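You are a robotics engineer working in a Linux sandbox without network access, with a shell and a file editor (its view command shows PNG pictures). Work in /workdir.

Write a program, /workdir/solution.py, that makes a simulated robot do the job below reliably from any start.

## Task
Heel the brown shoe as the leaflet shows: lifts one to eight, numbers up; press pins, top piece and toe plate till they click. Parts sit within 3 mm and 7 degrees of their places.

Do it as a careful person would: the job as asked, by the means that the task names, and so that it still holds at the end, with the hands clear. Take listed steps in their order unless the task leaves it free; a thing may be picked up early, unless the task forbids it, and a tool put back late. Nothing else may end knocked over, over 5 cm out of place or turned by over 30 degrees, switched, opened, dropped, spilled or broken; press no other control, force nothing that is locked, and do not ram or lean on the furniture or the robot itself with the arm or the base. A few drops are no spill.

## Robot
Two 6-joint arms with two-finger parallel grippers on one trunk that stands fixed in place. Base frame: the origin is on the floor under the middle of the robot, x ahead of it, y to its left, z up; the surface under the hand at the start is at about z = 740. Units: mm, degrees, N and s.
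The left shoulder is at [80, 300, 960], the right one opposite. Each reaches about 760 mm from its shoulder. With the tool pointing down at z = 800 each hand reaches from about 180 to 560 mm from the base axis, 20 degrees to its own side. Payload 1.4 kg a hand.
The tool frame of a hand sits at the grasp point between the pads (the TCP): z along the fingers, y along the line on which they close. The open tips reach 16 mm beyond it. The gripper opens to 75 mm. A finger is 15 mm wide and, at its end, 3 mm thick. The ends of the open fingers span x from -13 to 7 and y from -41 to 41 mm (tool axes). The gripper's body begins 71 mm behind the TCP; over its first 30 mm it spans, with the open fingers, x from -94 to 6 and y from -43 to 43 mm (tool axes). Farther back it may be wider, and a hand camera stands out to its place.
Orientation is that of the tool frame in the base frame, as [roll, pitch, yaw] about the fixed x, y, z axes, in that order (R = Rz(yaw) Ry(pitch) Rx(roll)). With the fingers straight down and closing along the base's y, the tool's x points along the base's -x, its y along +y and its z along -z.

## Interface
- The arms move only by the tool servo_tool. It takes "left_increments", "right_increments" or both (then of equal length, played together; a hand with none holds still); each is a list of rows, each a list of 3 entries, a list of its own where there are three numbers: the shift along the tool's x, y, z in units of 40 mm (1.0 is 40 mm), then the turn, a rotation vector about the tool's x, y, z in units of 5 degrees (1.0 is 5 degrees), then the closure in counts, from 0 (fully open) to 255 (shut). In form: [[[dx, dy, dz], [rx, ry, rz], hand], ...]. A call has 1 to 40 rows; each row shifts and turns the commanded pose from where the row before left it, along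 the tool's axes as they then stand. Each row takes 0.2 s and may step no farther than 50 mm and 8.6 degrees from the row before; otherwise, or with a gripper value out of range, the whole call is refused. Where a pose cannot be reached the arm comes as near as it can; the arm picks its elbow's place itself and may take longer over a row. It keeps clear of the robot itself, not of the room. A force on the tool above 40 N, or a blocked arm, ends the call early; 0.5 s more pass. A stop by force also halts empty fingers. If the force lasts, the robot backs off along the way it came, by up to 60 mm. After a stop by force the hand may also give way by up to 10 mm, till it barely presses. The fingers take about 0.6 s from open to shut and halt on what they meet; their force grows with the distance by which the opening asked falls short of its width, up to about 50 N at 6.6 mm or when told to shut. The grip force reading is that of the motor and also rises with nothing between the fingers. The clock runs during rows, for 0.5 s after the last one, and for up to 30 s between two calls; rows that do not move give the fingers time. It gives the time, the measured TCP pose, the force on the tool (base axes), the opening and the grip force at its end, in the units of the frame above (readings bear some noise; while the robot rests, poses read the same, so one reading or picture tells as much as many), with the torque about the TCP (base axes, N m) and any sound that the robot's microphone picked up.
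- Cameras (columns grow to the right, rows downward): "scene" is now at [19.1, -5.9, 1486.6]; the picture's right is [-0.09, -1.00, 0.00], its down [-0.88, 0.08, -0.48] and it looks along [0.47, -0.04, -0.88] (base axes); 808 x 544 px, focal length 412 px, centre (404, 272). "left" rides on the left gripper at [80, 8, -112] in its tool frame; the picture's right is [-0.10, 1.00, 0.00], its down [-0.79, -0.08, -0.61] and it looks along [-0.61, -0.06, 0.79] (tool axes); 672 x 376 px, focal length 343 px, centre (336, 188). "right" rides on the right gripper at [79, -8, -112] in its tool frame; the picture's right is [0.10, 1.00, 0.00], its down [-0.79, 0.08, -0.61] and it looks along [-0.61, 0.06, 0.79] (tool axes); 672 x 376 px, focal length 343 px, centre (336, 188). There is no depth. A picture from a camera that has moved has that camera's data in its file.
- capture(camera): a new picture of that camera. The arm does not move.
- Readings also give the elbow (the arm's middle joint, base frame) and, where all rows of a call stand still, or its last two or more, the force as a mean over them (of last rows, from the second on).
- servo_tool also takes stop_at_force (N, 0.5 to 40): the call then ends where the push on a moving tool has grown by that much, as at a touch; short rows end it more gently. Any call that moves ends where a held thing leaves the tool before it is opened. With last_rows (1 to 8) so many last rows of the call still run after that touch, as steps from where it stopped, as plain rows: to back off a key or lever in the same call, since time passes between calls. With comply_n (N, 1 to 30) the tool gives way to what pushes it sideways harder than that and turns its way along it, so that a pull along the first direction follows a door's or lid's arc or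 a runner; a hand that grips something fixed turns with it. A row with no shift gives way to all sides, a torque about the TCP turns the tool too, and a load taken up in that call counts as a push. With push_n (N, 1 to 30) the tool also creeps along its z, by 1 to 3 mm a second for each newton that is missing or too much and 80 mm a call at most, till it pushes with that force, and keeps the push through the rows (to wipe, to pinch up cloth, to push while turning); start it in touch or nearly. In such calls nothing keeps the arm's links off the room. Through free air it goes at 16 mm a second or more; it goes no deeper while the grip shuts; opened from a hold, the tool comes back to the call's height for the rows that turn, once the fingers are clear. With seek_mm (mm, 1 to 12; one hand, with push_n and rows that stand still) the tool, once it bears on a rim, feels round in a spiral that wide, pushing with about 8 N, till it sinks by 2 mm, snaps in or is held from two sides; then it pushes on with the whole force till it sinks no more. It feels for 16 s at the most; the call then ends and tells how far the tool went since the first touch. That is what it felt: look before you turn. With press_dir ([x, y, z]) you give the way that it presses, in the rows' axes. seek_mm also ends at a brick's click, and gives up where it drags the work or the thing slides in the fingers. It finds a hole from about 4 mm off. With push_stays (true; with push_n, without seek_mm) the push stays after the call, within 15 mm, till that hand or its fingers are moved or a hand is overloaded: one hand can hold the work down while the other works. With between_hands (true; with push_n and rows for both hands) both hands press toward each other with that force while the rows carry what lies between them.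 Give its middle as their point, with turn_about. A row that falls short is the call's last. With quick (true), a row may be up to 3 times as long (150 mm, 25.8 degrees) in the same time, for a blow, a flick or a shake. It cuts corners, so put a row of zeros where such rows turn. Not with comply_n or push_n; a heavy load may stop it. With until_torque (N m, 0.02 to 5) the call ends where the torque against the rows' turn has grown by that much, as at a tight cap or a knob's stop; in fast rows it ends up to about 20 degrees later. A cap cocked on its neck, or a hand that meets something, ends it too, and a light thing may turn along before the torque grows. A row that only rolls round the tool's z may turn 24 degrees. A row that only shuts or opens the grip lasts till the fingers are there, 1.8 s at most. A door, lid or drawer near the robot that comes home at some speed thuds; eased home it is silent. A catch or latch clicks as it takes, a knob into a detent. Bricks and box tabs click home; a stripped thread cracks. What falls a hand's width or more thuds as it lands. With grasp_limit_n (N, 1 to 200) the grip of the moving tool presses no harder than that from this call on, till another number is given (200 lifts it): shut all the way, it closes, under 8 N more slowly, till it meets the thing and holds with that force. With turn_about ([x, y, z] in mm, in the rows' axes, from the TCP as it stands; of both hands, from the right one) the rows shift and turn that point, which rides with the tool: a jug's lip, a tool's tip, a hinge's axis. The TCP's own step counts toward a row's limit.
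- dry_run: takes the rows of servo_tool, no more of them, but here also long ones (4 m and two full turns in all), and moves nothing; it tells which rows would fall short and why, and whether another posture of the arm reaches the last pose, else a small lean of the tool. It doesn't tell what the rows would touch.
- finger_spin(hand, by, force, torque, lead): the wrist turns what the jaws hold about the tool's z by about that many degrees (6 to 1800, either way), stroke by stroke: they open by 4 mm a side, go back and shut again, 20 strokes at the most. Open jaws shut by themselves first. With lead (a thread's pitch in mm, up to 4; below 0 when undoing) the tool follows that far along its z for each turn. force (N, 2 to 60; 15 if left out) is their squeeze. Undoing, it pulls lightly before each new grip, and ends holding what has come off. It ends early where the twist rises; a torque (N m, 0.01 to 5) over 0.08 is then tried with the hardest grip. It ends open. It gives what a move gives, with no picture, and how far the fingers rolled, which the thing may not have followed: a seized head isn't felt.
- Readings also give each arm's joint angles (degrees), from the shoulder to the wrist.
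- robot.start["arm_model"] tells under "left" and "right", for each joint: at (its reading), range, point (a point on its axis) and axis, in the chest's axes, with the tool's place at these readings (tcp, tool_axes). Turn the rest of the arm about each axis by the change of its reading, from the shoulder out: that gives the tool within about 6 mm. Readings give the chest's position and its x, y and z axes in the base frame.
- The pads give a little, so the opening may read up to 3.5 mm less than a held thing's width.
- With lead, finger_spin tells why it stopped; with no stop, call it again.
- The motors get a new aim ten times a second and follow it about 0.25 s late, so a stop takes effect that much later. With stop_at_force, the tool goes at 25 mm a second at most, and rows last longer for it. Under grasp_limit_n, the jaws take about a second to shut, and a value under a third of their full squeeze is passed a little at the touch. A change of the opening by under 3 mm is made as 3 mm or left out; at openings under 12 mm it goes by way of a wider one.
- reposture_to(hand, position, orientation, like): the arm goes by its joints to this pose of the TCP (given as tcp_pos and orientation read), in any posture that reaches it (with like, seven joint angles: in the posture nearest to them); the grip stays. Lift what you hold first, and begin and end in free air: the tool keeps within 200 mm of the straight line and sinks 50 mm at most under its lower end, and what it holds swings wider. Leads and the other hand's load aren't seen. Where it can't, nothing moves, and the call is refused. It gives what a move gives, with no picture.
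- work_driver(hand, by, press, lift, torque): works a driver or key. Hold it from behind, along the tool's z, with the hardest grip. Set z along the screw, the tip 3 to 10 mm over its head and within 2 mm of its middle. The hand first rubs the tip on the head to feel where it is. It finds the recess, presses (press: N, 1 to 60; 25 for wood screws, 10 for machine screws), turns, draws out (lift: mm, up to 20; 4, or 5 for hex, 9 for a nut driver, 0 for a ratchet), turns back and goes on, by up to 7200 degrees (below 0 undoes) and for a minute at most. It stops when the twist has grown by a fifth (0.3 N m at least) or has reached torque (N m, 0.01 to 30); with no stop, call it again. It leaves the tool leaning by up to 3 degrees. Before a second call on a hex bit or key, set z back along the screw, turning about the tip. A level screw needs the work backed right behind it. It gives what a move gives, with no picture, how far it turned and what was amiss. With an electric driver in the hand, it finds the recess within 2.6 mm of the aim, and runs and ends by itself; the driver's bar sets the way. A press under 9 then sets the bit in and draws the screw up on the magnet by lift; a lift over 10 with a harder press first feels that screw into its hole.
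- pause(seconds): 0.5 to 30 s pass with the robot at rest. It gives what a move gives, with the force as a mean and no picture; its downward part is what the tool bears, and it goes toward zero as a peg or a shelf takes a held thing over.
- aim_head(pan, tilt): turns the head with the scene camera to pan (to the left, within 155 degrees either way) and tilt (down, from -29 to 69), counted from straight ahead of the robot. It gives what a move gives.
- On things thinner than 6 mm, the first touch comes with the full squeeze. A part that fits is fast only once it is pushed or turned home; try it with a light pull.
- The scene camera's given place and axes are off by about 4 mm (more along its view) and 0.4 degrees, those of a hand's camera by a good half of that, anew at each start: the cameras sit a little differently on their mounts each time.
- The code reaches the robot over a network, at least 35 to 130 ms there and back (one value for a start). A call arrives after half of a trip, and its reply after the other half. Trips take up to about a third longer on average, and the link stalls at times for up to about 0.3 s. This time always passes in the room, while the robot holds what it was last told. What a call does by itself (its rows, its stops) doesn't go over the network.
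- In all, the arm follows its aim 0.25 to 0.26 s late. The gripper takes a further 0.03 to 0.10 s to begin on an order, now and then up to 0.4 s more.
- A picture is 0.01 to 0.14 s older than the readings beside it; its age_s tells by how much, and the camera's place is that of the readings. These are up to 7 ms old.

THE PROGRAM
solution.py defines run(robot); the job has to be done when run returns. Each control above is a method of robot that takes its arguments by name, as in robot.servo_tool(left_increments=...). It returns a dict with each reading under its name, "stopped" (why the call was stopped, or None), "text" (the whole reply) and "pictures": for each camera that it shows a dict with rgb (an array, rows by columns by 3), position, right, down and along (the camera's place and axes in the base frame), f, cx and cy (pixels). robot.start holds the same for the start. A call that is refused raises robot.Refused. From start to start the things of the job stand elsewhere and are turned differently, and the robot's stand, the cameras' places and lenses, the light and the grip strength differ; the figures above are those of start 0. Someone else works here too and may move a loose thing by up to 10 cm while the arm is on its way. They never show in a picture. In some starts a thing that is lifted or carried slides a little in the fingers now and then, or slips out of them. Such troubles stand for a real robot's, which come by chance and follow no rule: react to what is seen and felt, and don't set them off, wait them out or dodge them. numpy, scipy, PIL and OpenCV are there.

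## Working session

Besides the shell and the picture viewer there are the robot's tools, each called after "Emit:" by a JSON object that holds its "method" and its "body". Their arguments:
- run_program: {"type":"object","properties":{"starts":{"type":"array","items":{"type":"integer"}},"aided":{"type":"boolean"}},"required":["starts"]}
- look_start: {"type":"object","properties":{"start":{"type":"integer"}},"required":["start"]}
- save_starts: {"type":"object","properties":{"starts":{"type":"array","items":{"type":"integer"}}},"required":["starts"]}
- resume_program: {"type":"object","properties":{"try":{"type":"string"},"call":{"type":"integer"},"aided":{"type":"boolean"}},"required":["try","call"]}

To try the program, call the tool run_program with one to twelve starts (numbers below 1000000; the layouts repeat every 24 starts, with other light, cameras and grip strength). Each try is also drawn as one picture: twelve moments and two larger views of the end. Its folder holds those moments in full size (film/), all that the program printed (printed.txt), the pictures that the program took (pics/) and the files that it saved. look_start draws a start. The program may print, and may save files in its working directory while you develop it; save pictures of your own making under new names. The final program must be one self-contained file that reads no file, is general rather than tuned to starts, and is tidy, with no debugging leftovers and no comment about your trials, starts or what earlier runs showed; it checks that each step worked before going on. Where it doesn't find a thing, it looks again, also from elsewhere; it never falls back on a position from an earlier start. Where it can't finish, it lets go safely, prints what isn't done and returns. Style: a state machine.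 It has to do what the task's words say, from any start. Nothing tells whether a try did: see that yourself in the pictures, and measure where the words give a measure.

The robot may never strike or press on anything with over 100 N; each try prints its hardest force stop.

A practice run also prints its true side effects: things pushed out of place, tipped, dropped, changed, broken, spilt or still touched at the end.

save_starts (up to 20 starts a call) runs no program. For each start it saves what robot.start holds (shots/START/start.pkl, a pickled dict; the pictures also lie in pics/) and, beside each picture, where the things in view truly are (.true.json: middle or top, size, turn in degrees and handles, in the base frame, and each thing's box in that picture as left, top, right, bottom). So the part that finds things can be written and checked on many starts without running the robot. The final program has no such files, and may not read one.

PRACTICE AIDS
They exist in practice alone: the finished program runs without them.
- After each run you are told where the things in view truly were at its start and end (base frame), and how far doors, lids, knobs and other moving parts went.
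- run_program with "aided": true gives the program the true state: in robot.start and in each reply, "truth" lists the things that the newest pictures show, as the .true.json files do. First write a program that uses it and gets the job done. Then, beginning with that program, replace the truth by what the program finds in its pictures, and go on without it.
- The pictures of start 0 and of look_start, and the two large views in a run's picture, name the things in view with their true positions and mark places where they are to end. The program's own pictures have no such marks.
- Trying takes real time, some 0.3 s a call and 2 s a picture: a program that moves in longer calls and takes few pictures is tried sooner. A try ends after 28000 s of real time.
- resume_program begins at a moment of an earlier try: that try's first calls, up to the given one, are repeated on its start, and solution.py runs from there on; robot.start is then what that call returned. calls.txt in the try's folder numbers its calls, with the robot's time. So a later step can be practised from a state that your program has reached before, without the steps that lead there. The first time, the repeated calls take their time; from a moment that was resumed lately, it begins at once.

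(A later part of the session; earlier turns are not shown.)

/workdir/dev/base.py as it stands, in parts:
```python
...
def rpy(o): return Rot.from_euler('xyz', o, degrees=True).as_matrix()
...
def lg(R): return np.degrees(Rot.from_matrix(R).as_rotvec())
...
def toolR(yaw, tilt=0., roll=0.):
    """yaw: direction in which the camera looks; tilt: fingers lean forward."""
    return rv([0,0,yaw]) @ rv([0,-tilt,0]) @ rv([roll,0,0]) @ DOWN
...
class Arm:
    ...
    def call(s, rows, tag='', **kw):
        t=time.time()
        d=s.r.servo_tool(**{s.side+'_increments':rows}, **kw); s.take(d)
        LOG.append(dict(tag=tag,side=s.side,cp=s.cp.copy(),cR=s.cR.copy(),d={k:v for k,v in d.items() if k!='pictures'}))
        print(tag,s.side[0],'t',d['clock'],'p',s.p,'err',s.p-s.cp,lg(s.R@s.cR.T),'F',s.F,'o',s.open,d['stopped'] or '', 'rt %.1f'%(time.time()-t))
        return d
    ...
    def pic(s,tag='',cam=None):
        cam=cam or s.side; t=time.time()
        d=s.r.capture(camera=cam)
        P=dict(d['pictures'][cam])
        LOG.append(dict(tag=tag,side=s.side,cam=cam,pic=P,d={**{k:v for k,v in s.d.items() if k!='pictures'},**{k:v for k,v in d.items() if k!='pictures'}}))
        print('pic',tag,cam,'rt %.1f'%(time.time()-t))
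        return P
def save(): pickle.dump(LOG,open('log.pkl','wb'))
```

View /workdir/runs/003_start0/film.png

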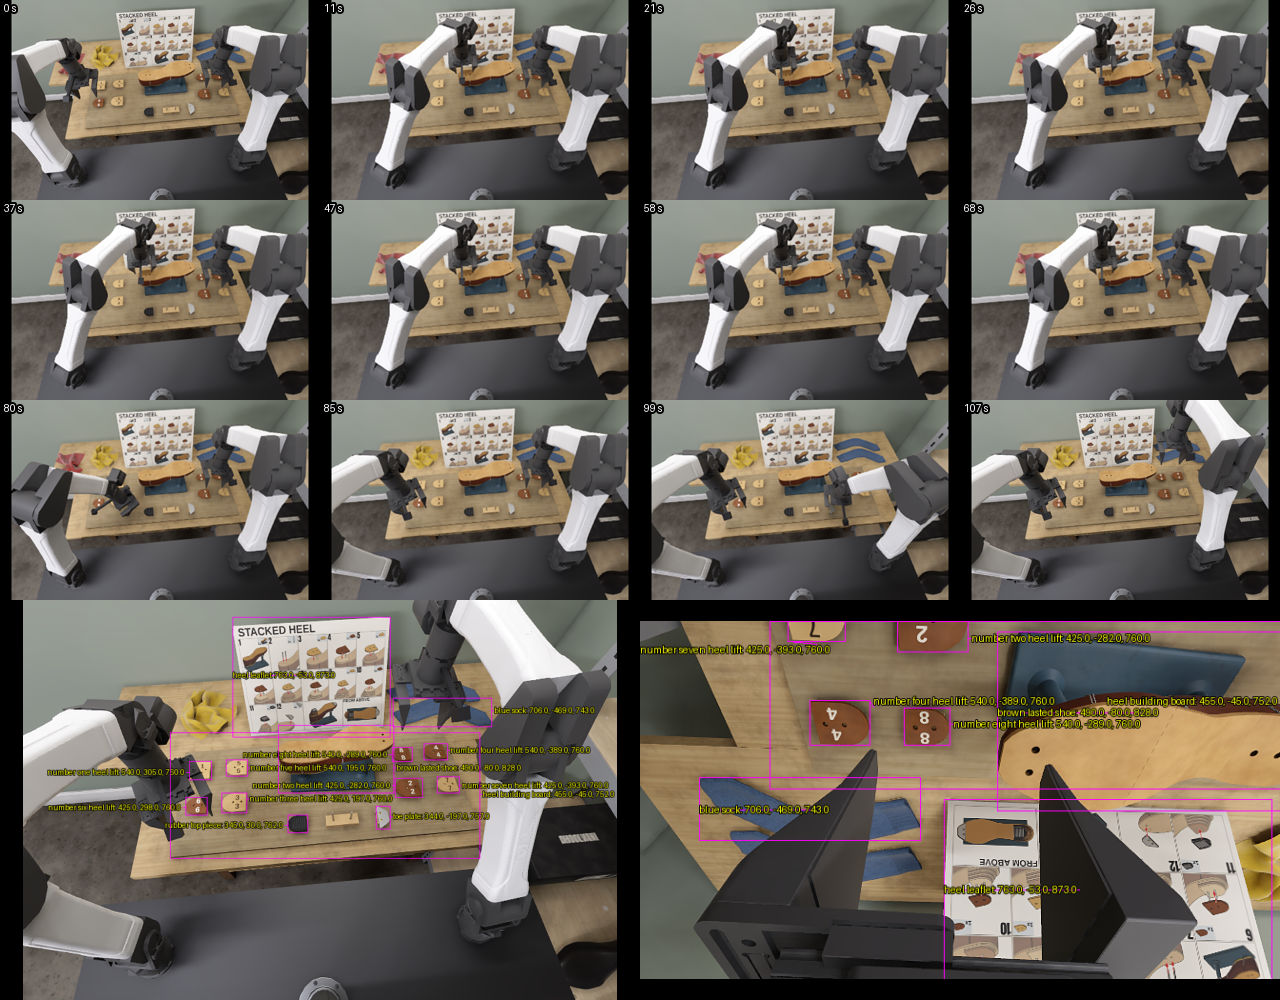

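```bash
cd /workdir && cat > dev/show.py <<'EOF'
import pickle,cv2,numpy as np,sys
def sheet(run,tags=None,cols=2,scale=1.0,out='v/s.png'):
    L=pickle.load(open(f'runs/{run}/log.pkl','rb'))
    ims=[]
    for i,e in enumerate(L):
        if 'pic' in e and (tags is None or e['tag'] in tags or i in tags):
            im=cv2.cvtColor(np.asarray(e['pic']['rgb']),cv2.COLOR_RGB2BGR)
            im=cv2.resize(im,(int(672*scale),int(376*scale)),interpolation=cv2.INTER_CUBIC if scale>1 else cv2.INTER_AREA)
            cv2.putText(im,f"{i} {e['tag']}",(5,20),0,.6,(0,255,255),2); ims.append(im)
    while len(ims)%cols: ims.append(ims[0]*0)
    cv2.imwrite(out,np.vstack([np.hstack(ims[i:i+cols]) for i in range(0,len(ims),cols)]))
    return L
EOF
python3 -c "
import sys; sys.path.insert(0,'dev')
from show import *
L=sheet('003_start0',cols=3,scale=.9)
seen=set()
for e in L:
    if 'pic' not in e:
        for l in e['d']['text'].split('\n'):
            k=l.split(':')[0]
            if k not in seen or 'short' in l: seen.add(k); print(e['d']['clock'],l, e['d'][e['side']+'_joint angles'] if 'short' in l else '')
print([t for e in L if e['tag']=='heel1' for t in e['d']['truth']])
"; head -c 600 runs/003_start0/calls.txt
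```

```text
1.2 clock: 1.2 
1.2 left_tcp_pos: [398.3, 300.0, 944.2] 
1.2 left_orientation: [179.7, -1.0, 179.6] 
1.2 left_force: [-1.5, 0.5, -2.0] 
1.2 left_ft_torque: [0.03, -0.07, -0.05] 
1.2 left_opening: 75.0 
1.2 left_finger_force: 0.1 
1.2 left_joint angles: [0.2, 25.8, 0.0, 81.2, 74.0, 90.3, -0.2] 
1.2 left_elbow: [195.1, 299.8, 1198.1] 
1.2 right_tcp_pos: [398.6, -296.8, 885.0] 
1.2 right_orientation: [179.6, 0.7, -179.3] 
1.2 right_force: [0.1, 0.5, 0.1] 
1.2 right_ft_torque: [-0.01, -0.02, -0.03] 
1.2 right_opening: 75.0 
1.2 right_finger_force: 0.0 
1.2 right_joint angles: [0.4, 26.5, 0.0, 93.5, 59.3, 89.6, -0.3] 
1.2 right_elbow: [197.9, -299.1, 1195.9] 
1.2 left joints allow a turn about the tool's z of: [120.0, -120.0] 
1.2 chest position: [-0.1, 0.1, 959.9] 
1.2 chest axes: [[1.0, 0.0, 0.0], [0.0, 1.0, 0.0], [0.0, 0.0, 1.0]] 
1.2 head pan, tilt: [-5.2, 61.6] 
2.0 left_mean force: [-0.49, 0.4, -2.52] 
2.0 right_mean force: [-0.2, -0.24, 0.08] 
70.6 left hand out of reach, approached as far as the arm can: row 10 (row 10: joint 4 at its end (1 is at the shoulder); short by 2.0 mm and 3.0 degrees) [31.2, 63.3, 0.0, 15.1, 87.3, 81.8, -33.8]
86.9 right joints allow a turn about the tool's z of: [120.0, -120.0] 
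104.8 right hand out of reach, approached as far as the arm can: row 5 (row 5: joint 4 at its end (1 is at the shoulder); short by 7.0 mm and 1.0 degrees) [20.5, 54.9, 0.0, 19.7, 77.9, 95.9, 19.6]
106.8 right hand out of reach, approached as far as the arm can: row 6 (row 6: joint 4 at its end (1 is at the shoulder); short by 8.0 mm and 1.0 degrees) [6.8, 29.3, 0.0, 62.1, 82.0, 90.4, 7.1]
[{'name': 'number one heel lift', 'centre': [540.0, 305.0, 760.0], 'size': [70.0, 60.0, 4.0], 'yaw': -90.0, 'tilt': 0, 'foot_top_z': [758.0, 762.0]}, {'name': 'number two heel lift', 'centre': [425.0, -281.0, 760.0], 'size': [67.0, 58.0, 4.0], 'yaw': -90.0, 'tilt': 0, 'foot_top_z': [758.0, 762.0]}, {'name': 'number three heel lift', 'centre': [425.0, 197.0, 760.0], 'size': [64.0, 56.0, 4.0], 'yaw': -90.0, 'tilt': 0, 'foot_top_z': [758.0, 762.0]}, {'name': 'number four heel lift', 'centre': [540.0, -389.0, 760.0], 'size': [62.0, 54.0, 4.0], 'yaw': -90.0, 'tilt': 0, 'foot_top_z': [758.0, 762.0]}, {'name': 'number five heel lift', 'centre': [540.0, 195.0, 760.0], 'size': [59.0, 52.0, 4.0], 'yaw': -90.0, 'tilt': 0, 'foot_top_z': [758.0, 762.0]}, {'name': 'number six heel lift', 'centre': [425.0, 298.0, 760.0], 'size': [57.0, 50.0, 4.0], 'yaw': -90.0, 'tilt': 0, 'foot_top_z': [758.0, 762.0]}, {'name': 'number seven heel lift', 'centre': [425.0, -393.0, 760.0], 'size': [54.0, 48.0, 4.0], 'yaw': -90.0, 'tilt': 0, 'foot_top_z': [758.0, 762.0]}, {'name': 'number eight heel lift', 'centre': [540.0, -289.0, 760.0], 'size': [52.0, 46.0, 4.0], 'yaw': -90.0, 'tilt': 0, 'foot_top_z': [758.0, 762.0]}, {'name': 'heel pin', 'centre': [345.0, -110.0, 775.0], 'size': [5.0, 5.0, 51.0], 'yaw': -90.0, 'tilt': 0, 'foot_top_z': [749.0, 800.0]}, {'name': 'rubber top piece', 'centre': [345.0, 30.0, 762.0], 'size':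 [49.0, 44.0, 8.0], 'yaw': -90.0, 'tilt': 0, 'foot_top_z': [758.0, 766.0]}, {'name': 'toe plate', 'centre': [344.0, -197.0, 757.0], 'size': [29.0, 66.0, 9.0], 'yaw': -90.0, 'tilt': 0, 'foot_top_z': [753.0, 762.0]}, {'name': 'brown lasted shoe', 'centre': [500.0, -75.0, 828.0], 'size': [285.0, 100.0, 159.0], 'yaw': -90.0, 'tilt': 0, 'foot_top_z': [749.0, 908.0]}, {'name': 'heel building board', 'centre': [455.0, -45.0, 752.0], 'size': [800.0, 330.0, 25.0], 'yaw': -90.0, 'tilt': 0, 'foot_top_z': [740.0, 765.0]}, {'name': 'heel leaflet', 'centre': [763.0, -53.0, 873.0], 'size': [420.0, 193.0, 265.0], 'yaw': -90.0, 'tilt': 0, 'foot_top_z': [740.0, 1005.0]}, {'name': 'blue sock', 'centre': [706.0, -469.0, 743.0], 'corners': [[722.0, -305.0, 745.0], [664.0, -327.0, 748.0], [640.0, -606.0, 745.0], [691.0, -608.0, 745.0]], 'top_z': 753.0, 'own_corners': [[647.0, -611.0, 745.0], [777.0, -479.0, 744.0], [722.0, -305.0, 745.0], [664.0, -327.0, 748.0]], 'lies_open': 1.0, 'neck': [693.0, -489.0, 743.0]}, {'name': 'yellow duster', 'centre': [783.0, 309.0, 756.0], 'corners': [[884.0, 357.0, 741.0], [777.0, 392.0, 742.0], [671.0, 314.0, 741.0], [781.0, 204.0, 760.0]], 'top_z': 789.0, 'own_corners': [[884.0, 357.0, 741.0], [858.0, 244.0, 741.0], [793.0, 209.0, 771.0], [671.0, 314.0, 741.0]], 'lies_open': 0.36}]
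1 1.2 s servo_tool
2 2.0 s servo_tool
3 2.9 s servo_tool
4 3.0 s capture
5 5.6 s servo_tool
6 5.8 s capture
7 6.9 s servo_tool
8 7.0 s capture
9 7.8 s servo_tool
10 8.7 s servo_tool
11 9.5 s servo_tool
12 10.4 s servo_tool
13 11.2 s servo_tool
14 12.1 s servo_tool
15 12.9 s servo_tool
16 13.7 s servo_tool
17 14.6 s servo_tool
18 15.4 s servo_tool
19 16.2 s servo_tool
20 17.1 s servo_tool
21 17.9 s servo_tool
22 18.8 s servo_tool
23 19.6 s servo_tool
24 20.4 s servo_tool
25 21.3 s servo_tool
26 22.1 s servo_tool
27 23.0 s servo_tool
28 23.8 s servo_tool
29 24.6 s servo_tool
30 25.5 s servo_tool
```

View /workdir/v/s.png

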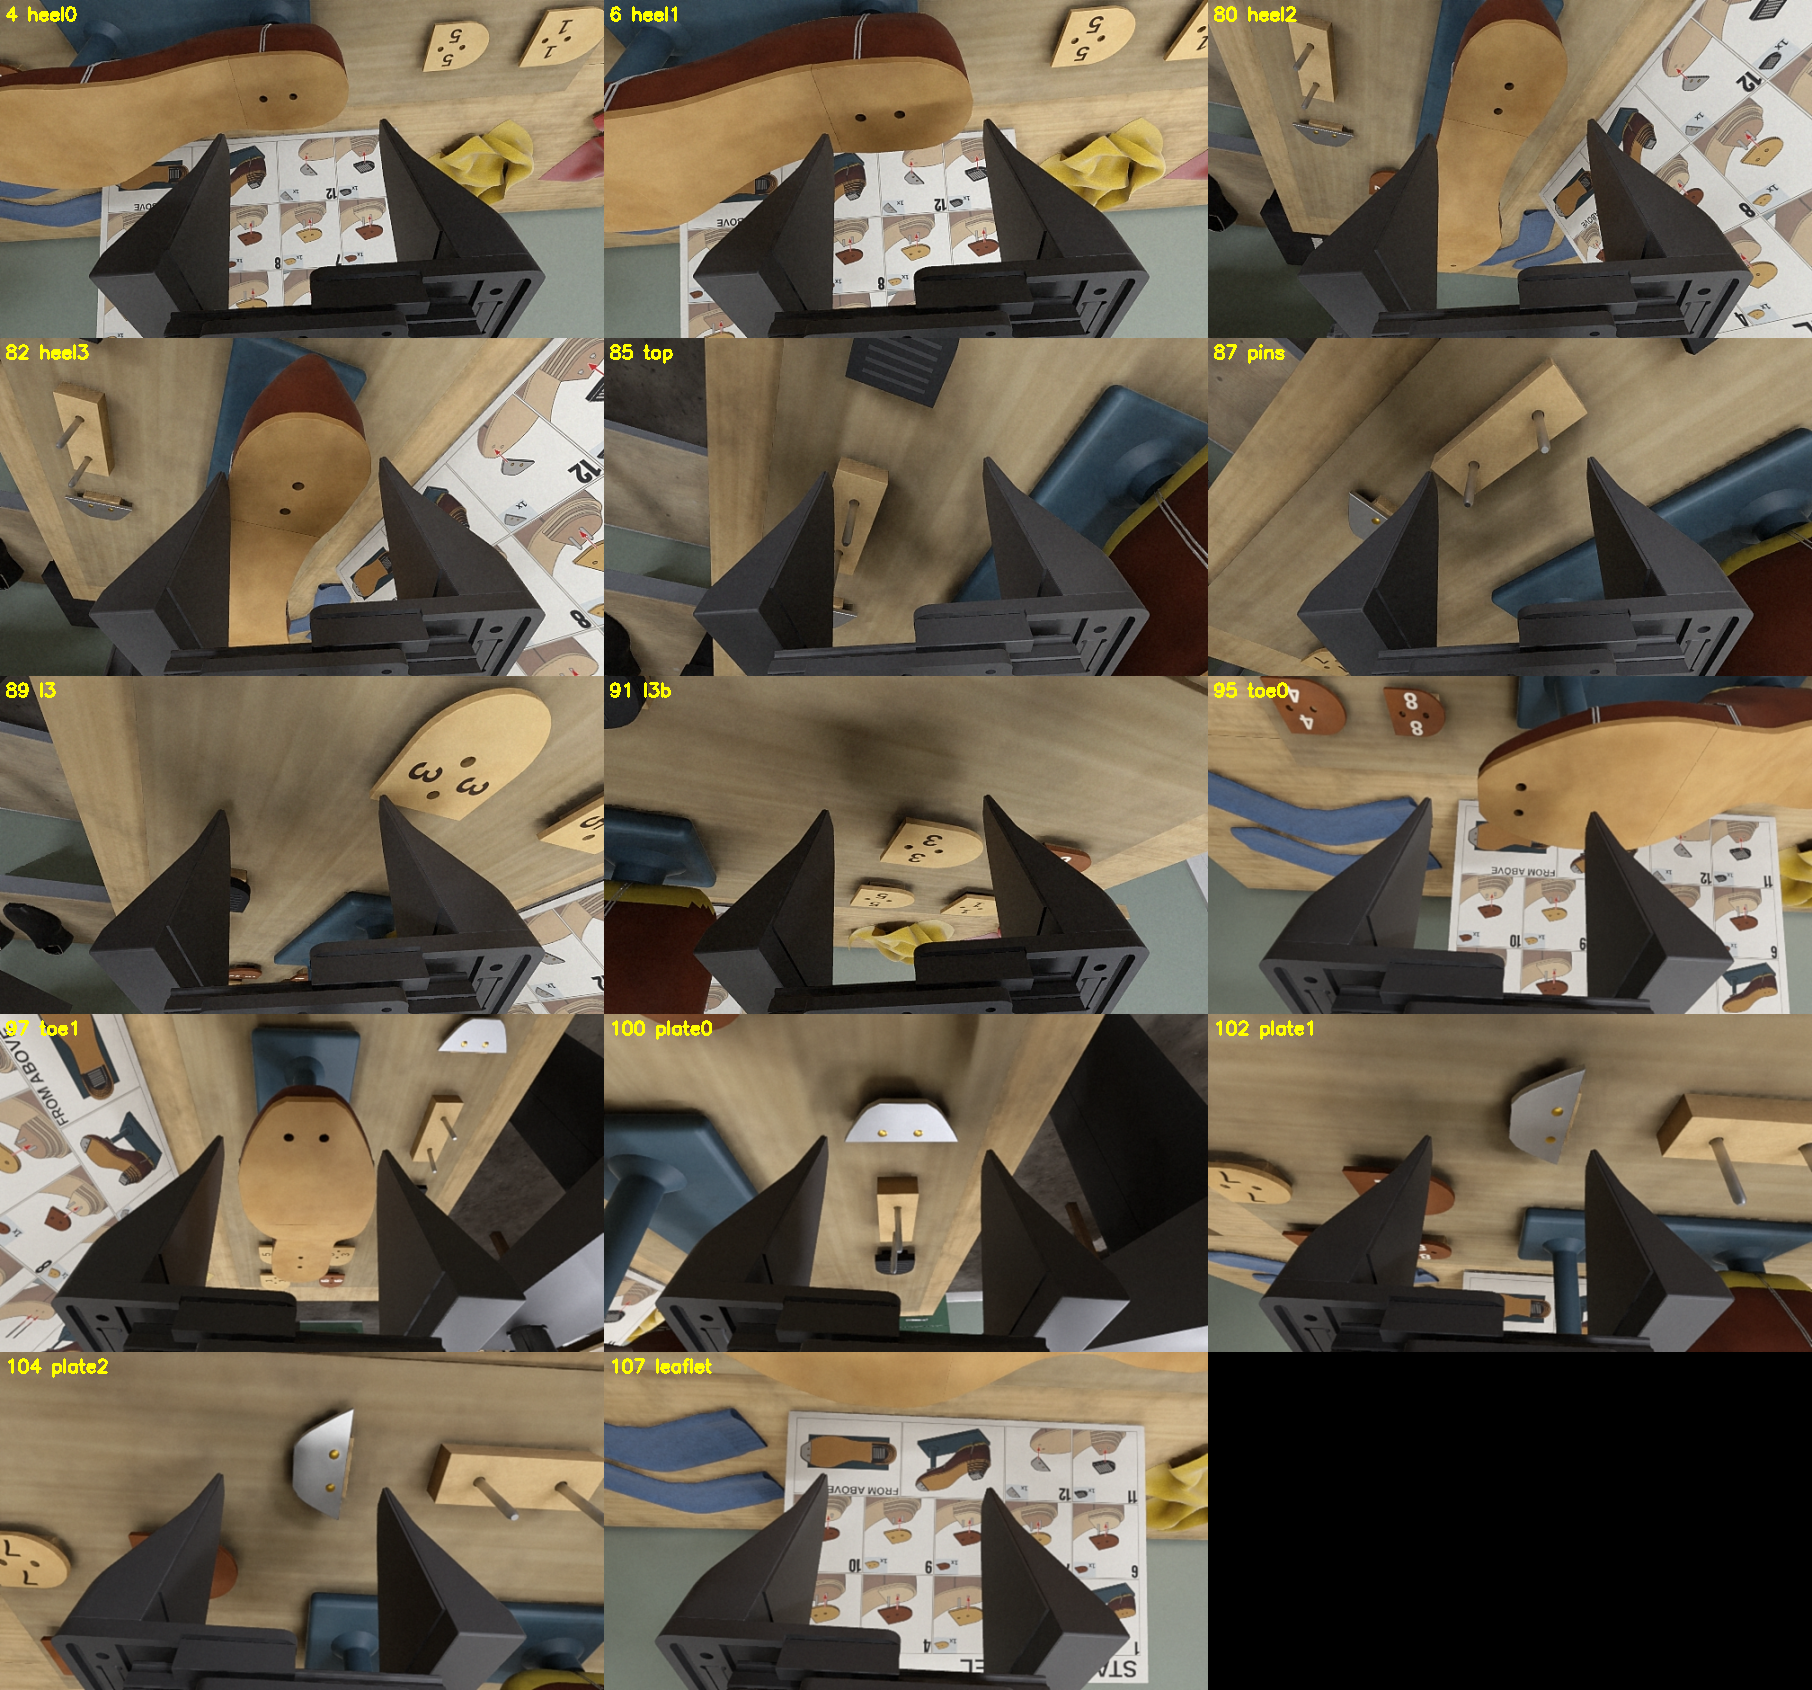

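```bash
cd /workdir && cat > dev/kin.py <<'EOF'
import sys; sys.path.insert(0,'/workdir/dev')
from base import *
def rod(w):
    return cv2.Rodrigues(np.asarray(w,float))[0]
class Kin:
    def __init__(s,start,side):
        m=start['arm_model'][side]; use=[i for i,r in enumerate(m['range']) if r[1]>r[0]]; s.use=use
        A=np.array(start['chest axes']).T; c=np.array(start['chest position'])
        s.at=np.array(m['at'])[use]; s.rng=np.array(m['range'])[use]
        s.pt=np.array(m['point'])[use]@A.T+c; s.ax=np.array(m['axis'])[use]@A.T; s.ax/=np.linalg.norm(s.ax,axis=1)[:,None]
        s.p0=A@m['tcp']+c; u,_,v=np.linalg.svd(A@np.array(m['tool_axes']).T); s.R0=u@v
    def fk(s,q,jac=False):
        R=np.eye(3); t=np.zeros(3); ax=[]; pt=[]
        for a,p,d in zip(s.ax,s.pt,np.radians(q-s.at)):
            ax.append(R@a); pt.append(R@p+t)
            Q=rod(a*d); t=R@(p-Q@p)+t; R=R@Q
        p=R@s.p0+t; R=R@s.R0
        if not jac: return p,R
        ax=np.array(ax); return p,R,np.vstack([np.cross(ax,p-np.array(pt)).T*np.pi/180,ax.T])
    def ik(s,p,R,q=None):
        if q is None:
            q=s.at.copy(); q[0]=np.degrees(np.arctan2(p[1]-s.pt[0][1],p[0]-s.pt[0][0]))*s.ax[0][2]
        for i in range(40):
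            a,B,J=s.fk(q,True); e=np.r_[p-a,np.degrees(cv2.Rodrigues(R@B.T)[0].ravel())]
            if np.abs(e).max()<1e-3: break
            W=np.array([1,1,1,4,4,4.]); Jw=J*W[:,None]
            d=np.linalg.solve(Jw.T@Jw+.01*np.eye(6),Jw.T@(e*W)); q=q+d*min(1,20/np.abs(d).max())
        else: return q,-99
        return q,min((q-s.rng[:,0]).min(),(s.rng[:,1]-q).min())
if __name__=='__main__':
    st=pickle.load(open('shots/0/start.pkl','rb'))
    K={s:Kin(st,s) for s in ['left','right']}
    L=pickle.load(open('runs/003_start0/log.pkl','rb'))
    for e in L[3:8]+L[78:]:
        if 'pic' in e: continue
        k=K[e['side']]; d=e['d']; q=np.array(d[e['side']+'_joint angles'])[k.use]; p,R=k.fk(q)
        print(e['side'],p-d[e['side']+'_tcp_pos'],lg(R@rpy(d[e['side']+'_orientation']).T), q, q-k.ik(e['cp'],e['cR'],q)[0])
    def mint(side,p,yaw):
        for t in range(-10,61,2):
            if K[side].ik(np.array(p,float),toolR(yaw,t))[1]>3: return t
        return 99
    for bx,by in [(405,55),(455,-95),(455,5),(455,105),(505,-95),(505,5),(505,55)]:
        print('board',bx,by)
        for nm,off,z in [('heel',(45,80),925),('toe',(45,-150),925),('pinL',(-110,-20),820),('pinR',(-110,-65),820),('top',(-110,75),770),('plate',(-110,-152),770),('l1',(85,350),770),('l5',(85,240),770),('l4',(85,-344),770),('l8',(85,-244),770)]:
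            p=[bx+off[0],by+off[1],z]
            print('  %-6s'%nm,p,'L',[mint('left',p,y) for y in (0,-45,-90,90)],'R',[mint('right',p,y) for y in (0,45,90,-90)])
EOF
python3 dev/kin.py
```

```text
left [0.19 0.12 0.65] [-0.1  -0.12  0.09] [33.8 51.2 33.1 82.4 97.9 32.7] [-0.26 -0.59 -0.12 -0.07 -0.44 -0.44]
left [-0.29  0.06  0.06] [0.03 0.04 0.01] [ 33.4  51.5  44.6  67.6 100.6  31.8] [ 0.32  1.15 -1.12  0.63 -0.16  0.33]
left [-0.04  0.03  0.13] [-0.04 -0.04  0.05] [ 33.3  51.5  44.9  67.5 100.5  31.8] [ 0.28  0.81 -0.21  0.27 -0.24  0.39]
left [-0.32 -0.1  -0.36] [0.03 0.1  0.01] [ 33.2  50.8  46.4  66.4 100.7  31.6] [ 0.12  0.45  0.67 -0.57 -0.06  0.13]
left [-0.59 -0.11  0.17] [ 0.12  0.01 -0.11] [ 31.2  63.3  15.1  87.3  81.8 -33.8] [ 0.66  0.17  0.   -5.91  4.66 24.73]
left [-0.16  0.25 -0.24] [0.05 0.02 0.  ] [ 31.5  61.   32.1  74.6  81.8 -33.6] [  0.   -14.53  33.8  -22.83   4.53  23.96]
left [-0.4  -0.23  0.27] [-0.05 -0.08 -0.11] [ 48.5  44.6  59.6  74.   90.1 -18.1] [  3.61  14.63 -20.64   4.2    0.1   27.01]
left [-0.09 -0.21  0.15] [ 0.01 -0.07 -0.  ] [ 49.4  56.4  61.7  60.6  90.1 -16.8] [  1.64  14.7  -25.38   9.38   0.1   25.44]
left [0.11 0.45 0.13] [0.05 0.05 0.03] [52.1 70.1 33.9 72.6 90.6 16.4] [  0.1   26.83 -42.36  26.99   2.66  24.13]
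left [-0.45 -0.16 -0.39] [0.07 0.05 0.01] [ 24.5  23.7 124.5  15.6  76.9 -39.5] [ 11.02  -8.05  18.97 -22.26   6.32  36.19]
left [-0.69  0.45 -0.37] [0.04 0.09 0.03] [ 29.9  21.6 127.1  14.1 109.4  51. ] [12.78 -2.59  7.05  2.36 12.25 35.41]
left [ 0.04  0.09 -0.04] [ 0.02  0.03 -0.  ] [  9.4   2.8 113.6  63.   89.6  33.6] [  9.39 -22.31  32.99 -11.28  -0.4   33.59]
right [-0.04 -0.08 -0.17] [ 0.   -0.01 -0.  ] [ 0.3 25.4 73.9 80.7 89.9  0. ] [ 0.32  0.11  0.35 -0.47 -0.1   0.02]
right [-0.16  0.52 -0.3 ] [0.04 0.06 0.01] [14.7 29.9 72.7 58.7 94.6 14. ] [-0.14 -0.11 -0.46  1.25 -0.43  0.02]
right [-0.25 -0.1   0.42] [-0.03 -0.01 -0.  ] [ 14.5  43.3  49.8  81.5  80.6 -74.8] [-0.07 -0.69  0.41 -2.59  0.27  0.42]
right [-0.04  0.03  0.08] [ 0.01  0.   -0.05] [ 18.1   6.1 104.1  67.3  80.6 -71.5] [-0.28  0.76 -0.58  0.49  0.08 -0.14]
right [-0.24 -0.13 -0.08] [ 0.08 -0.01  0.01] [ 16.7  16.8 127.3  29.3  71.2 -72.2] [ 0.15 -0.72 -0.31  0.35  0.33  0.25]
right [ 0.08  0.23 -0.09] [-0.01  0.03 -0.09] [ 21.2  11.3 139.2   6.4  98.6  19.5] [-0.28  0.67 -0.17 -0.15 -0.31 -0.13]
right [-0.06  0.25 -0.07] [-0.01 -0.04 -0.01] [ 17.1  27.  114.2  38.2  90.2  17.2] [ 0.17 -0.69  0.68 -0.6   0.2   0.28]
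right [-0.27  0.34  0.28] [ 0.07  0.01 -0.03] [14.7 28.8 63.5 84.  90.4 14.9] [ 0.13 -0.62  0.69 -3.78  0.4   0.33]
right [ 0.06  0.3  -0.4 ] [-0.02  0.05  0.03] [20.5 54.9 19.7 77.9 95.9 19.6] [-3.44 -4.84  0.    5.91 -5.8  -1.33]
right [-0.27  0.18 -0.2 ] [-0.07 -0.01  0.04] [ 6.8 29.3 62.1 82.  90.4  7.1] [  6.82   4.01 -11.45   0.83   0.4    7.12]
board 405 55
  heel   [450, 135, 925] L [0, 0, -10, -10] R [42, 32, 40, 99]
  toe    [450, -95, 925] L [32, 26, 32, 99] R [2, 2, -2, -10]
  pinL   [295, 35, 820] L [-10, -10, -10, 99] R [-10, -10, -10, 99]
  pinR   [295, -10, 820] L [-10, -10, -10, 99] R [-10, -10, -10, 99]
  top    [295, 130, 770] L [-10, -10, -10, -10] R [-8, 0, 0, 99]
  plate  [295, -97, 770] L [-10, -6, -8, 99] R [-10, -10, -10, 99]
  l1     [490, 405, 770] L [-10, -10, -10, -10] R [99, 99, 99, 99]
  l5     [490, 295, 770] L [-10, -10, -10, -10] R [99, 99, 99, 99]
  l4     [490, -289, 770] L [99, 99, 99, 99] R [-10, -10, -10, -10]
  l8     [490, -189, 770] L [58, 40, 50, 99] R [-10, -10, -10, -10]
board 455 -95
  heel   [500, -15, 925] L [26, 22, 30, 99] R [20, 18, 26, 99]
  toe    [500, -245, 925] L [99, 60, 99, 99] R [4, 2, -10, -10]
  pinL   [345, -115, 820] L [2, 6, 6, 99] R [-10, -10, -10, -10]
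  pinR   [345, -160, 820] L [18, 16, 16, 99] R [-10, -10, -10, -10]
  top    [345, -20, 770] L [-10, -10, -10, 99] R [-10, -10, -10, 99]
  plate  [345, -247, 770] L [99, 32, 34, 99] R [-10, -10, -10, -10]
  l1     [540, 255, 770] L [0, -4, -10, -10] R [99, 99, 99, 99]
  l5     [540, 145, 770] L [4, 4, -8, -10] R [52, 40, 56, 99]
  l4     [540, -439, 770] L [99, 99, 99, 99] R [4, -4, -10, -10]
  l8     [540, -339, 770] L [99, 99, 99, 99] R [-2, -6, -10, -10]
board 455 5
  heel   [500, 85, 925] L [12, 12, 14, -10] R [38, 32, 44, 99]
  toe    [500, -145, 925] L [54, 42, 54, 99] R [6, 6, 6, -10]
  pinL   [345, -15, 820] L [-10, -10, -10, 99] R [-10, -10, -10, 99]
  pinR   [345, -60, 820] L [-10, -4, -8, 99] R [-10, -10, -10, 99]
  top    [345, 80, 770] L [-10, -10, -10, 99] R [-10, -2, -6, 99]
  plate  [345, -147, 770] L [10, 10, 10, 99] R [-10, -10, -10, -10]
  l1     [540, 355, 770] L [0, -6, -10, -10] R [99, 99, 99, 99]
  l5     [540, 245, 770] L [0, -4, -10, -10] R [99, 99, 99, 99]
  l4     [540, -339, 770] L [99, 99, 99, 99] R [-2, -6, -10, -10]
  l8     [540, -239, 770] L [99, 99, 99, 99] R [0, -4, -10, -10]
board 455 105
  heel   [500, 185, 925] L [4, 4, -2, -10] R [99, 48, 60, 99]
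  toe    [500, -45, 925] L [30, 26, 36, 99] R [16, 16, 20, -10]
  pinL   [345, 85, 820] L [-10, -10, -10, 99] R [-6, 0, -2, 99]
  pinR   [345, 40, 820] L [-10, -10, -10, 99] R [-10, -8, -10, 99]
  top    [345, 180, 770] L [-10, -10, -10, -10] R [22, 18, 18, 99]
  plate  [345, -47, 770] L [-10, -8, -10, 99] R [-10, -10, -10, 99]
  l1     [540, 455, 770] L [4, -2, -10, -8] R [99, 99, 99, 99]
  l5     [540, 345, 770] L [0, -6, -10, -10] R [99, 99, 99, 99]
  l4     [540, -239, 770] L [99, 99, 99, 99] R [0, -4, -10, -10]
  l8     [540, -139, 770] L [50, 40, 56, 99] R [4, 4, -6, -10]
board 505 -95
  heel   [550, -15, 925] L [36, 32, 50, 99] R [30, 28, 46, 99]
  toe    [550, -245, 925] L [99, 99, 99, 99] R [12, 12, 99, 99]
  pinL   [395, -115, 820] L [14, 14, 14, 99] R [-10, -10, -10, -10]
  pinR   [395, -160, 820] L [28, 22, 24, 99] R [-10, -10, -10, -10]
  top    [395, -20, 770] L [-10, -6, -10, 99] R [-10, -10, -10, 99]
  plate  [395, -247, 770] L [99, 38, 42, 99] R [-10, -10, -10, -10]
  l1     [590, 255, 770] L [12, 10, 8, -10] R [99, 99, 99, 99]
  l5     [590, 145, 770] L [16, 16, 30, -10] R [99, 52, 99, 99]
  l4     [590, -439, 770] L [99, 99, 99, 99] R [14, 18, -10, 26]
  l8     [590, -339, 770] L [99, 99, 99, 99] R [10, 10, -10, 6]
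board 505 5
  heel   [550, 85, 925] L [22, 22, 38, 99] R [48, 40, 58, 99]
  toe    [550, -145, 925] L [99, 50, 99, 99] R [16, 18, 34, 99]
  pinL   [395, -15, 820] L [-8, -4, -10, 99] R [-10, -8, -10, 99]
  pinR   [395, -60, 820] L [0, 4, 0, 99] R [-10, -10, -10, 99]
  top    [395, 80, 770] L [-10, -10, -10, -10] R [2, 6, 4, 99]
  plate  [395, -147, 770] L [22, 18, 18, 99] R [-10, -10, -10, -10]
  l1     [590, 355, 770] L [12, 12, -10, 10] R [99, 99, 99, 99]
  l5     [590, 245, 770] L [12, 12, 10, -10] R [99, 99, 99, 99]
  l4     [590, -339, 770] L [99, 99, 99, 99] R [10, 10, -10, 6]
  l8     [590, -239, 770] L [99, 99, 99, 99] R [12, 12, 12, -10]
board 505 55
  heel   [550, 135, 925] L [18, 18, 34, 99] R [60, 48, 99, 99]
  toe    [550, -95, 925] L [50, 42, 60, 99] R [22, 22, 36, 99]
  pinL   [395, 35, 820] L [-10, -10, -10, 99] R [-4, 0, -4, 99]
  pinR   [395, -10, 820] L [-8, -4, -10, 99] R [-10, -8, -10, 99]
  top    [395, 130, 770] L [-10, -10, -10, -10] R [16, 14, 14, 99]
  plate  [395, -97, 770] L [6, 8, 8, 99] R [-10, -10, -10, -10]
  l1     [590, 405, 770] L [14, 14, -10, 20] R [99, 99, 99, 99]
  l5     [590, 295, 770] L [10, 10, -2, -6] R [99, 99, 99, 99]
  l4     [590, -289, 770] L [99, 99, 99, 99] R [10, 10, -2, -8]
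  l8     [590, -189, 770] L [99, 99, 99, 99] R [14, 14, 22, -10]
```

```bash
cd /workdir && python3 -c "
import pickle,cv2,numpy as np
L=pickle.load(open('runs/003_start0/log.pkl','rb'))
def c(i,x,y,w,h,s): return cv2.resize(cv2.cvtColor(L[i]['pic']['rgb'][y:y+h,x:x+w],cv2.COLOR_RGB2BGR),None,fx=s,fy=s,interpolation=cv2.INTER_CUBIC)
a=np.hstack([c(89,400,0,224,168,3),c(87,220,20,224,168,3)])
b=np.hstack([c(100,245,70,168,126,4),c(102,300,50,168,126,4)])
d=np.hstack([c(82,220,70,224,168,3),c(104,448,60,224,168,3)])
cv2.imwrite('v/a.png',np.vstack([a,b,d]))
"
```

```text
(no output)
```

View /workdir/v/a.png

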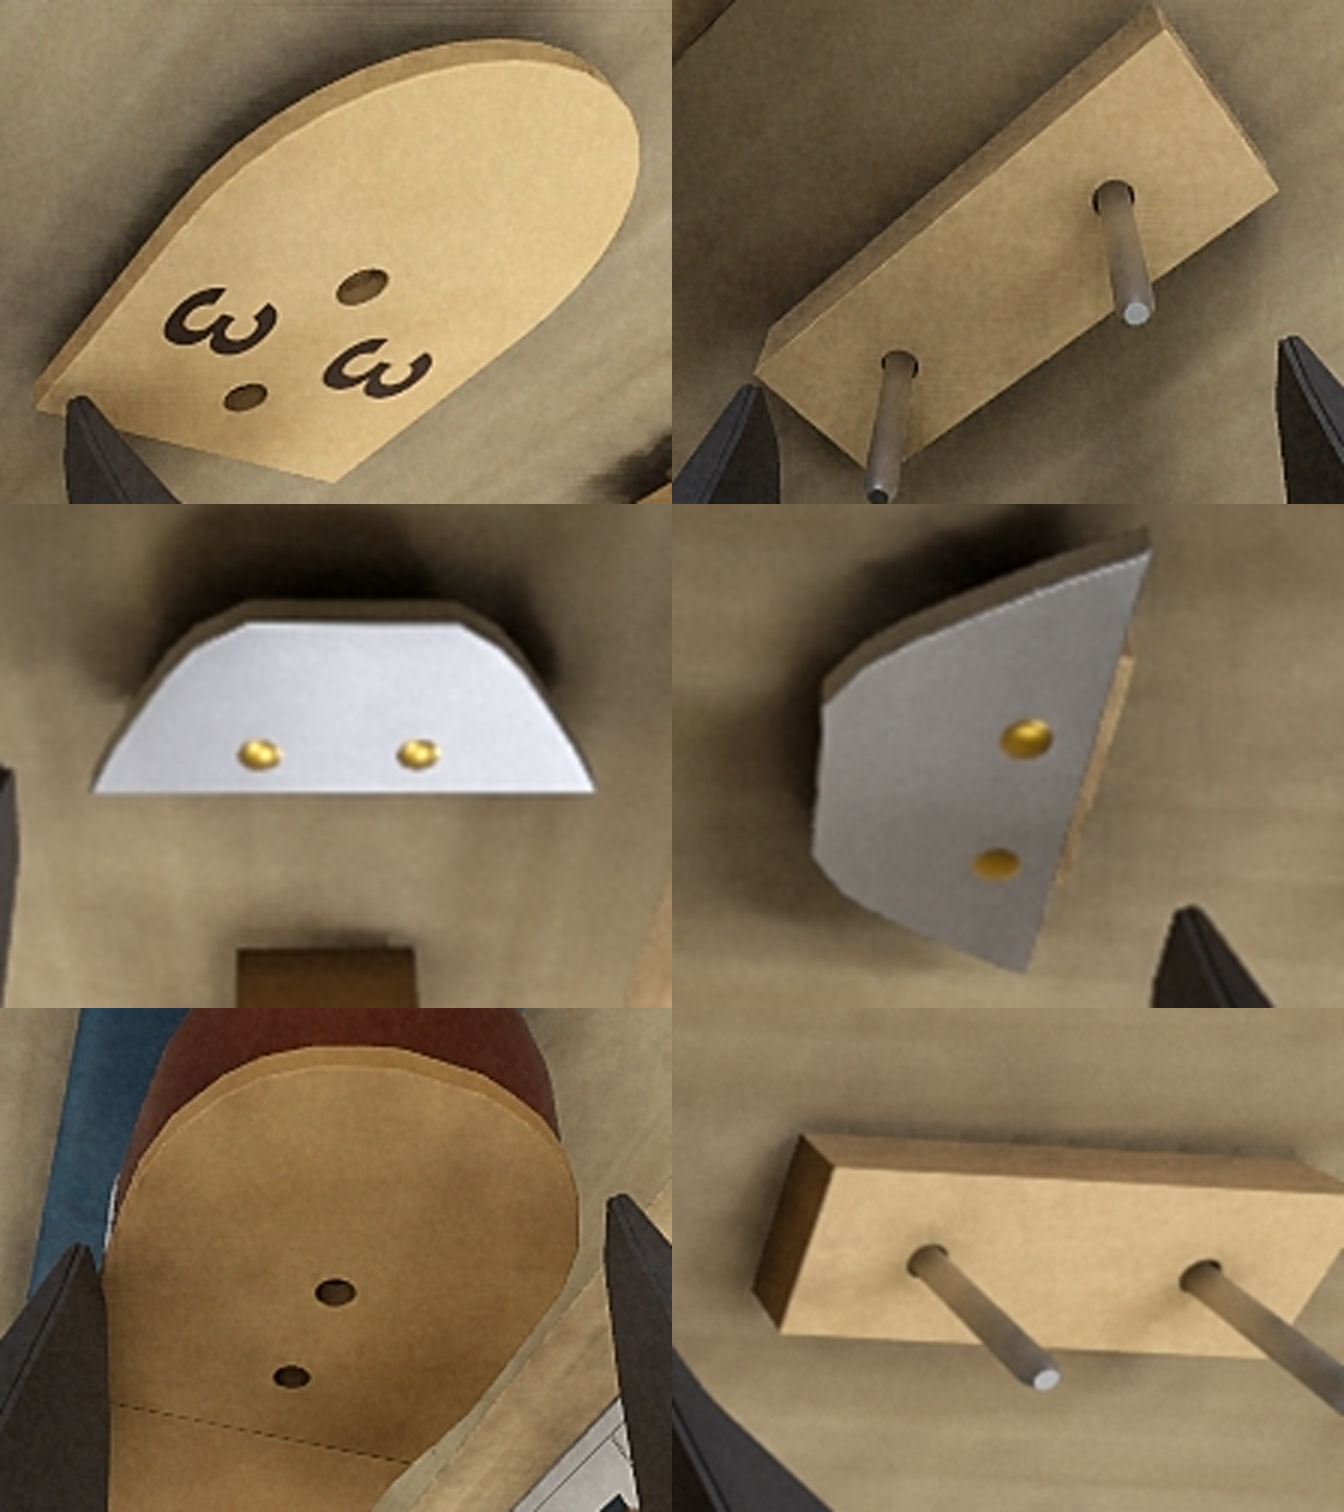

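```bash
cd /workdir && python3 - <<'EOF'
src=open('dev/kin.py').read()
open('dev/kin_only.py','w').write(src[src.index('def rod'):src.index("if __name__")])
EOF
cat > dev/e2.py <<'EOF'
def run(robot):
    try: main(robot)
    finally: save()
def jgo(A,K,p,R,tag=''):
    q0,_=K.ik(A.cp,A.cR,A.q[K.use]); q1,m=K.ik(np.array(p,float),R,q0)
    if m<3: print('skip',tag,p); return False
    for n in range(1,60):
        P=[K.fk(q0+(q1-q0)*i/n) for i in range(n+1)]
        if all(np.linalg.norm(a[0]-b[0])<40 and np.linalg.norm(lg(a[1].T@b[1]))<8.3 for a,b in zip(P,P[1:])): break
    rows=[]
    for a in P[1:]: rows+=A.rows(a[0],a[1],n=1)
    A.call(rows+[[[0,0,0],[0,0,0],A.g]]*2,tag); return True
def main(robot):
    L=Arm(robot,'left'); R=Arm(robot,'right'); KL=Kin(robot.start,'left'); KR=Kin(robot.start,'right')
    d=robot.dry_run(left_increments=[[[0,0,0],[0,0,0],0]]); print({k:v for k,v in d.items() if k!='truth'})
    d=robot.dry_run(left_increments=[[[-10,0,0],[0,0,0],0]]); print({k:v for k,v in d.items() if k!='truth'})
    def V(A,K,p,y,t,r=0,tag='v',pic=True):
        for tt in range(t,50,3):
            if K.ik(np.array(p,float),toolR(y,tt,r))[1]>4: break
        if jgo(A,K,p,toolR(y,tt,r),tag) and pic: A.pic(tag)
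    for A,K,s,yc in [(L,KL,1,250),(R,KR,-1,-338)]:
        for p,y,t,r in [((470,0,860),0,0,0),((500,0,850),0,0,0),((500,0,830),0,15,0),((520,0,830),0,30,0),((480,30,850),40,0,0),((480,40,850),80,0,0),((480,0,850),0,5,15),((480,0,850),0,5,-15),((480,-20,850),-40,0,0),((480,-20,850),-80,0,0),((400,0,830),0,-15,0),((400,0,820),0,20,0),
                        ((440,-52,795),0,0,0),((440,52,795),0,0,0),((550,52,795),0,10,0),((550,-50,795),0,10,0)]:
            V(A,K,(p[0],yc+s*p[1],p[2]),s*y,t,s*r,'lifts')
        V(A,K,(400,yc,960),0,0,0,'lifts')
        for g in (60,128,190,255,0):
            A.g=g; A.call([[[0,0,0],[0,0,0],g]]*3,'g'); A.pic('grip')
        if s==1:
            views=[((480,60,960),0,10),((510,40,930),0,20),((510,40,905),0,20),((510,40,905),0,35),((510,30,910),-35,20),((500,20,915),-70,20),((500,20,950),-70,25),((510,50,910),35,25),((510,-30,950),0,30),((520,-60,980),-20,35),((420,0,1000),0,15),((360,0,950),0,0),((350,30,830),0,0),((350,30,795),0,0),((345,30,795),0,30),((335,25,805),-40,20),((335,35,805),40,10),((345,-65,840),0,15),((345,-85,840),-20,25),((330,-85,840),-50,25),((330,0,960),0,0),((300,300,960),0,0)]
        else:
            views=[((480,-190,970),0,5),((510,-190,945),0,10),((510,-190,940),0,30),((505,-180,940),45,10),((500,-180,940),85,10),((500,-130,960),85,15),((505,-190,940),-35,15),((520,-120,960),0,15),((530,-80,1000),0,25),((510,-50,950),30,25),((500,20,950),45,30),((420,-100,1000),0,10),((360,-150,950),0,0),((350,-197,800),0,0),((344,-197,790),0,35),((335,-190,800),45,10),((340,-190,800),88,25),((340,-200,800),-45,10),((345,-110,840),0,0),((345,-90,830),0,30),((330,-90,840),45,25),((330,-100,960),0,0),((300,-300,960),0,0)]
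        for p,y,t in views: V(A,K,p,y,t,0,'mid')
    V(L,KL,(300,100,900),0,0,0,pic=False)
    V(R,KR,(300,-80,1000),85,45,0,'other'); L.pic('sc','scene')
    V(L,KL,(300,100,900),-85,0,0,pic=False); R.pic('other'); L.pic('sc','scene')
EOF
cat dev/base.py dev/kin_only.py dev/e2.py > solution.py
```

```text
(no output)
```

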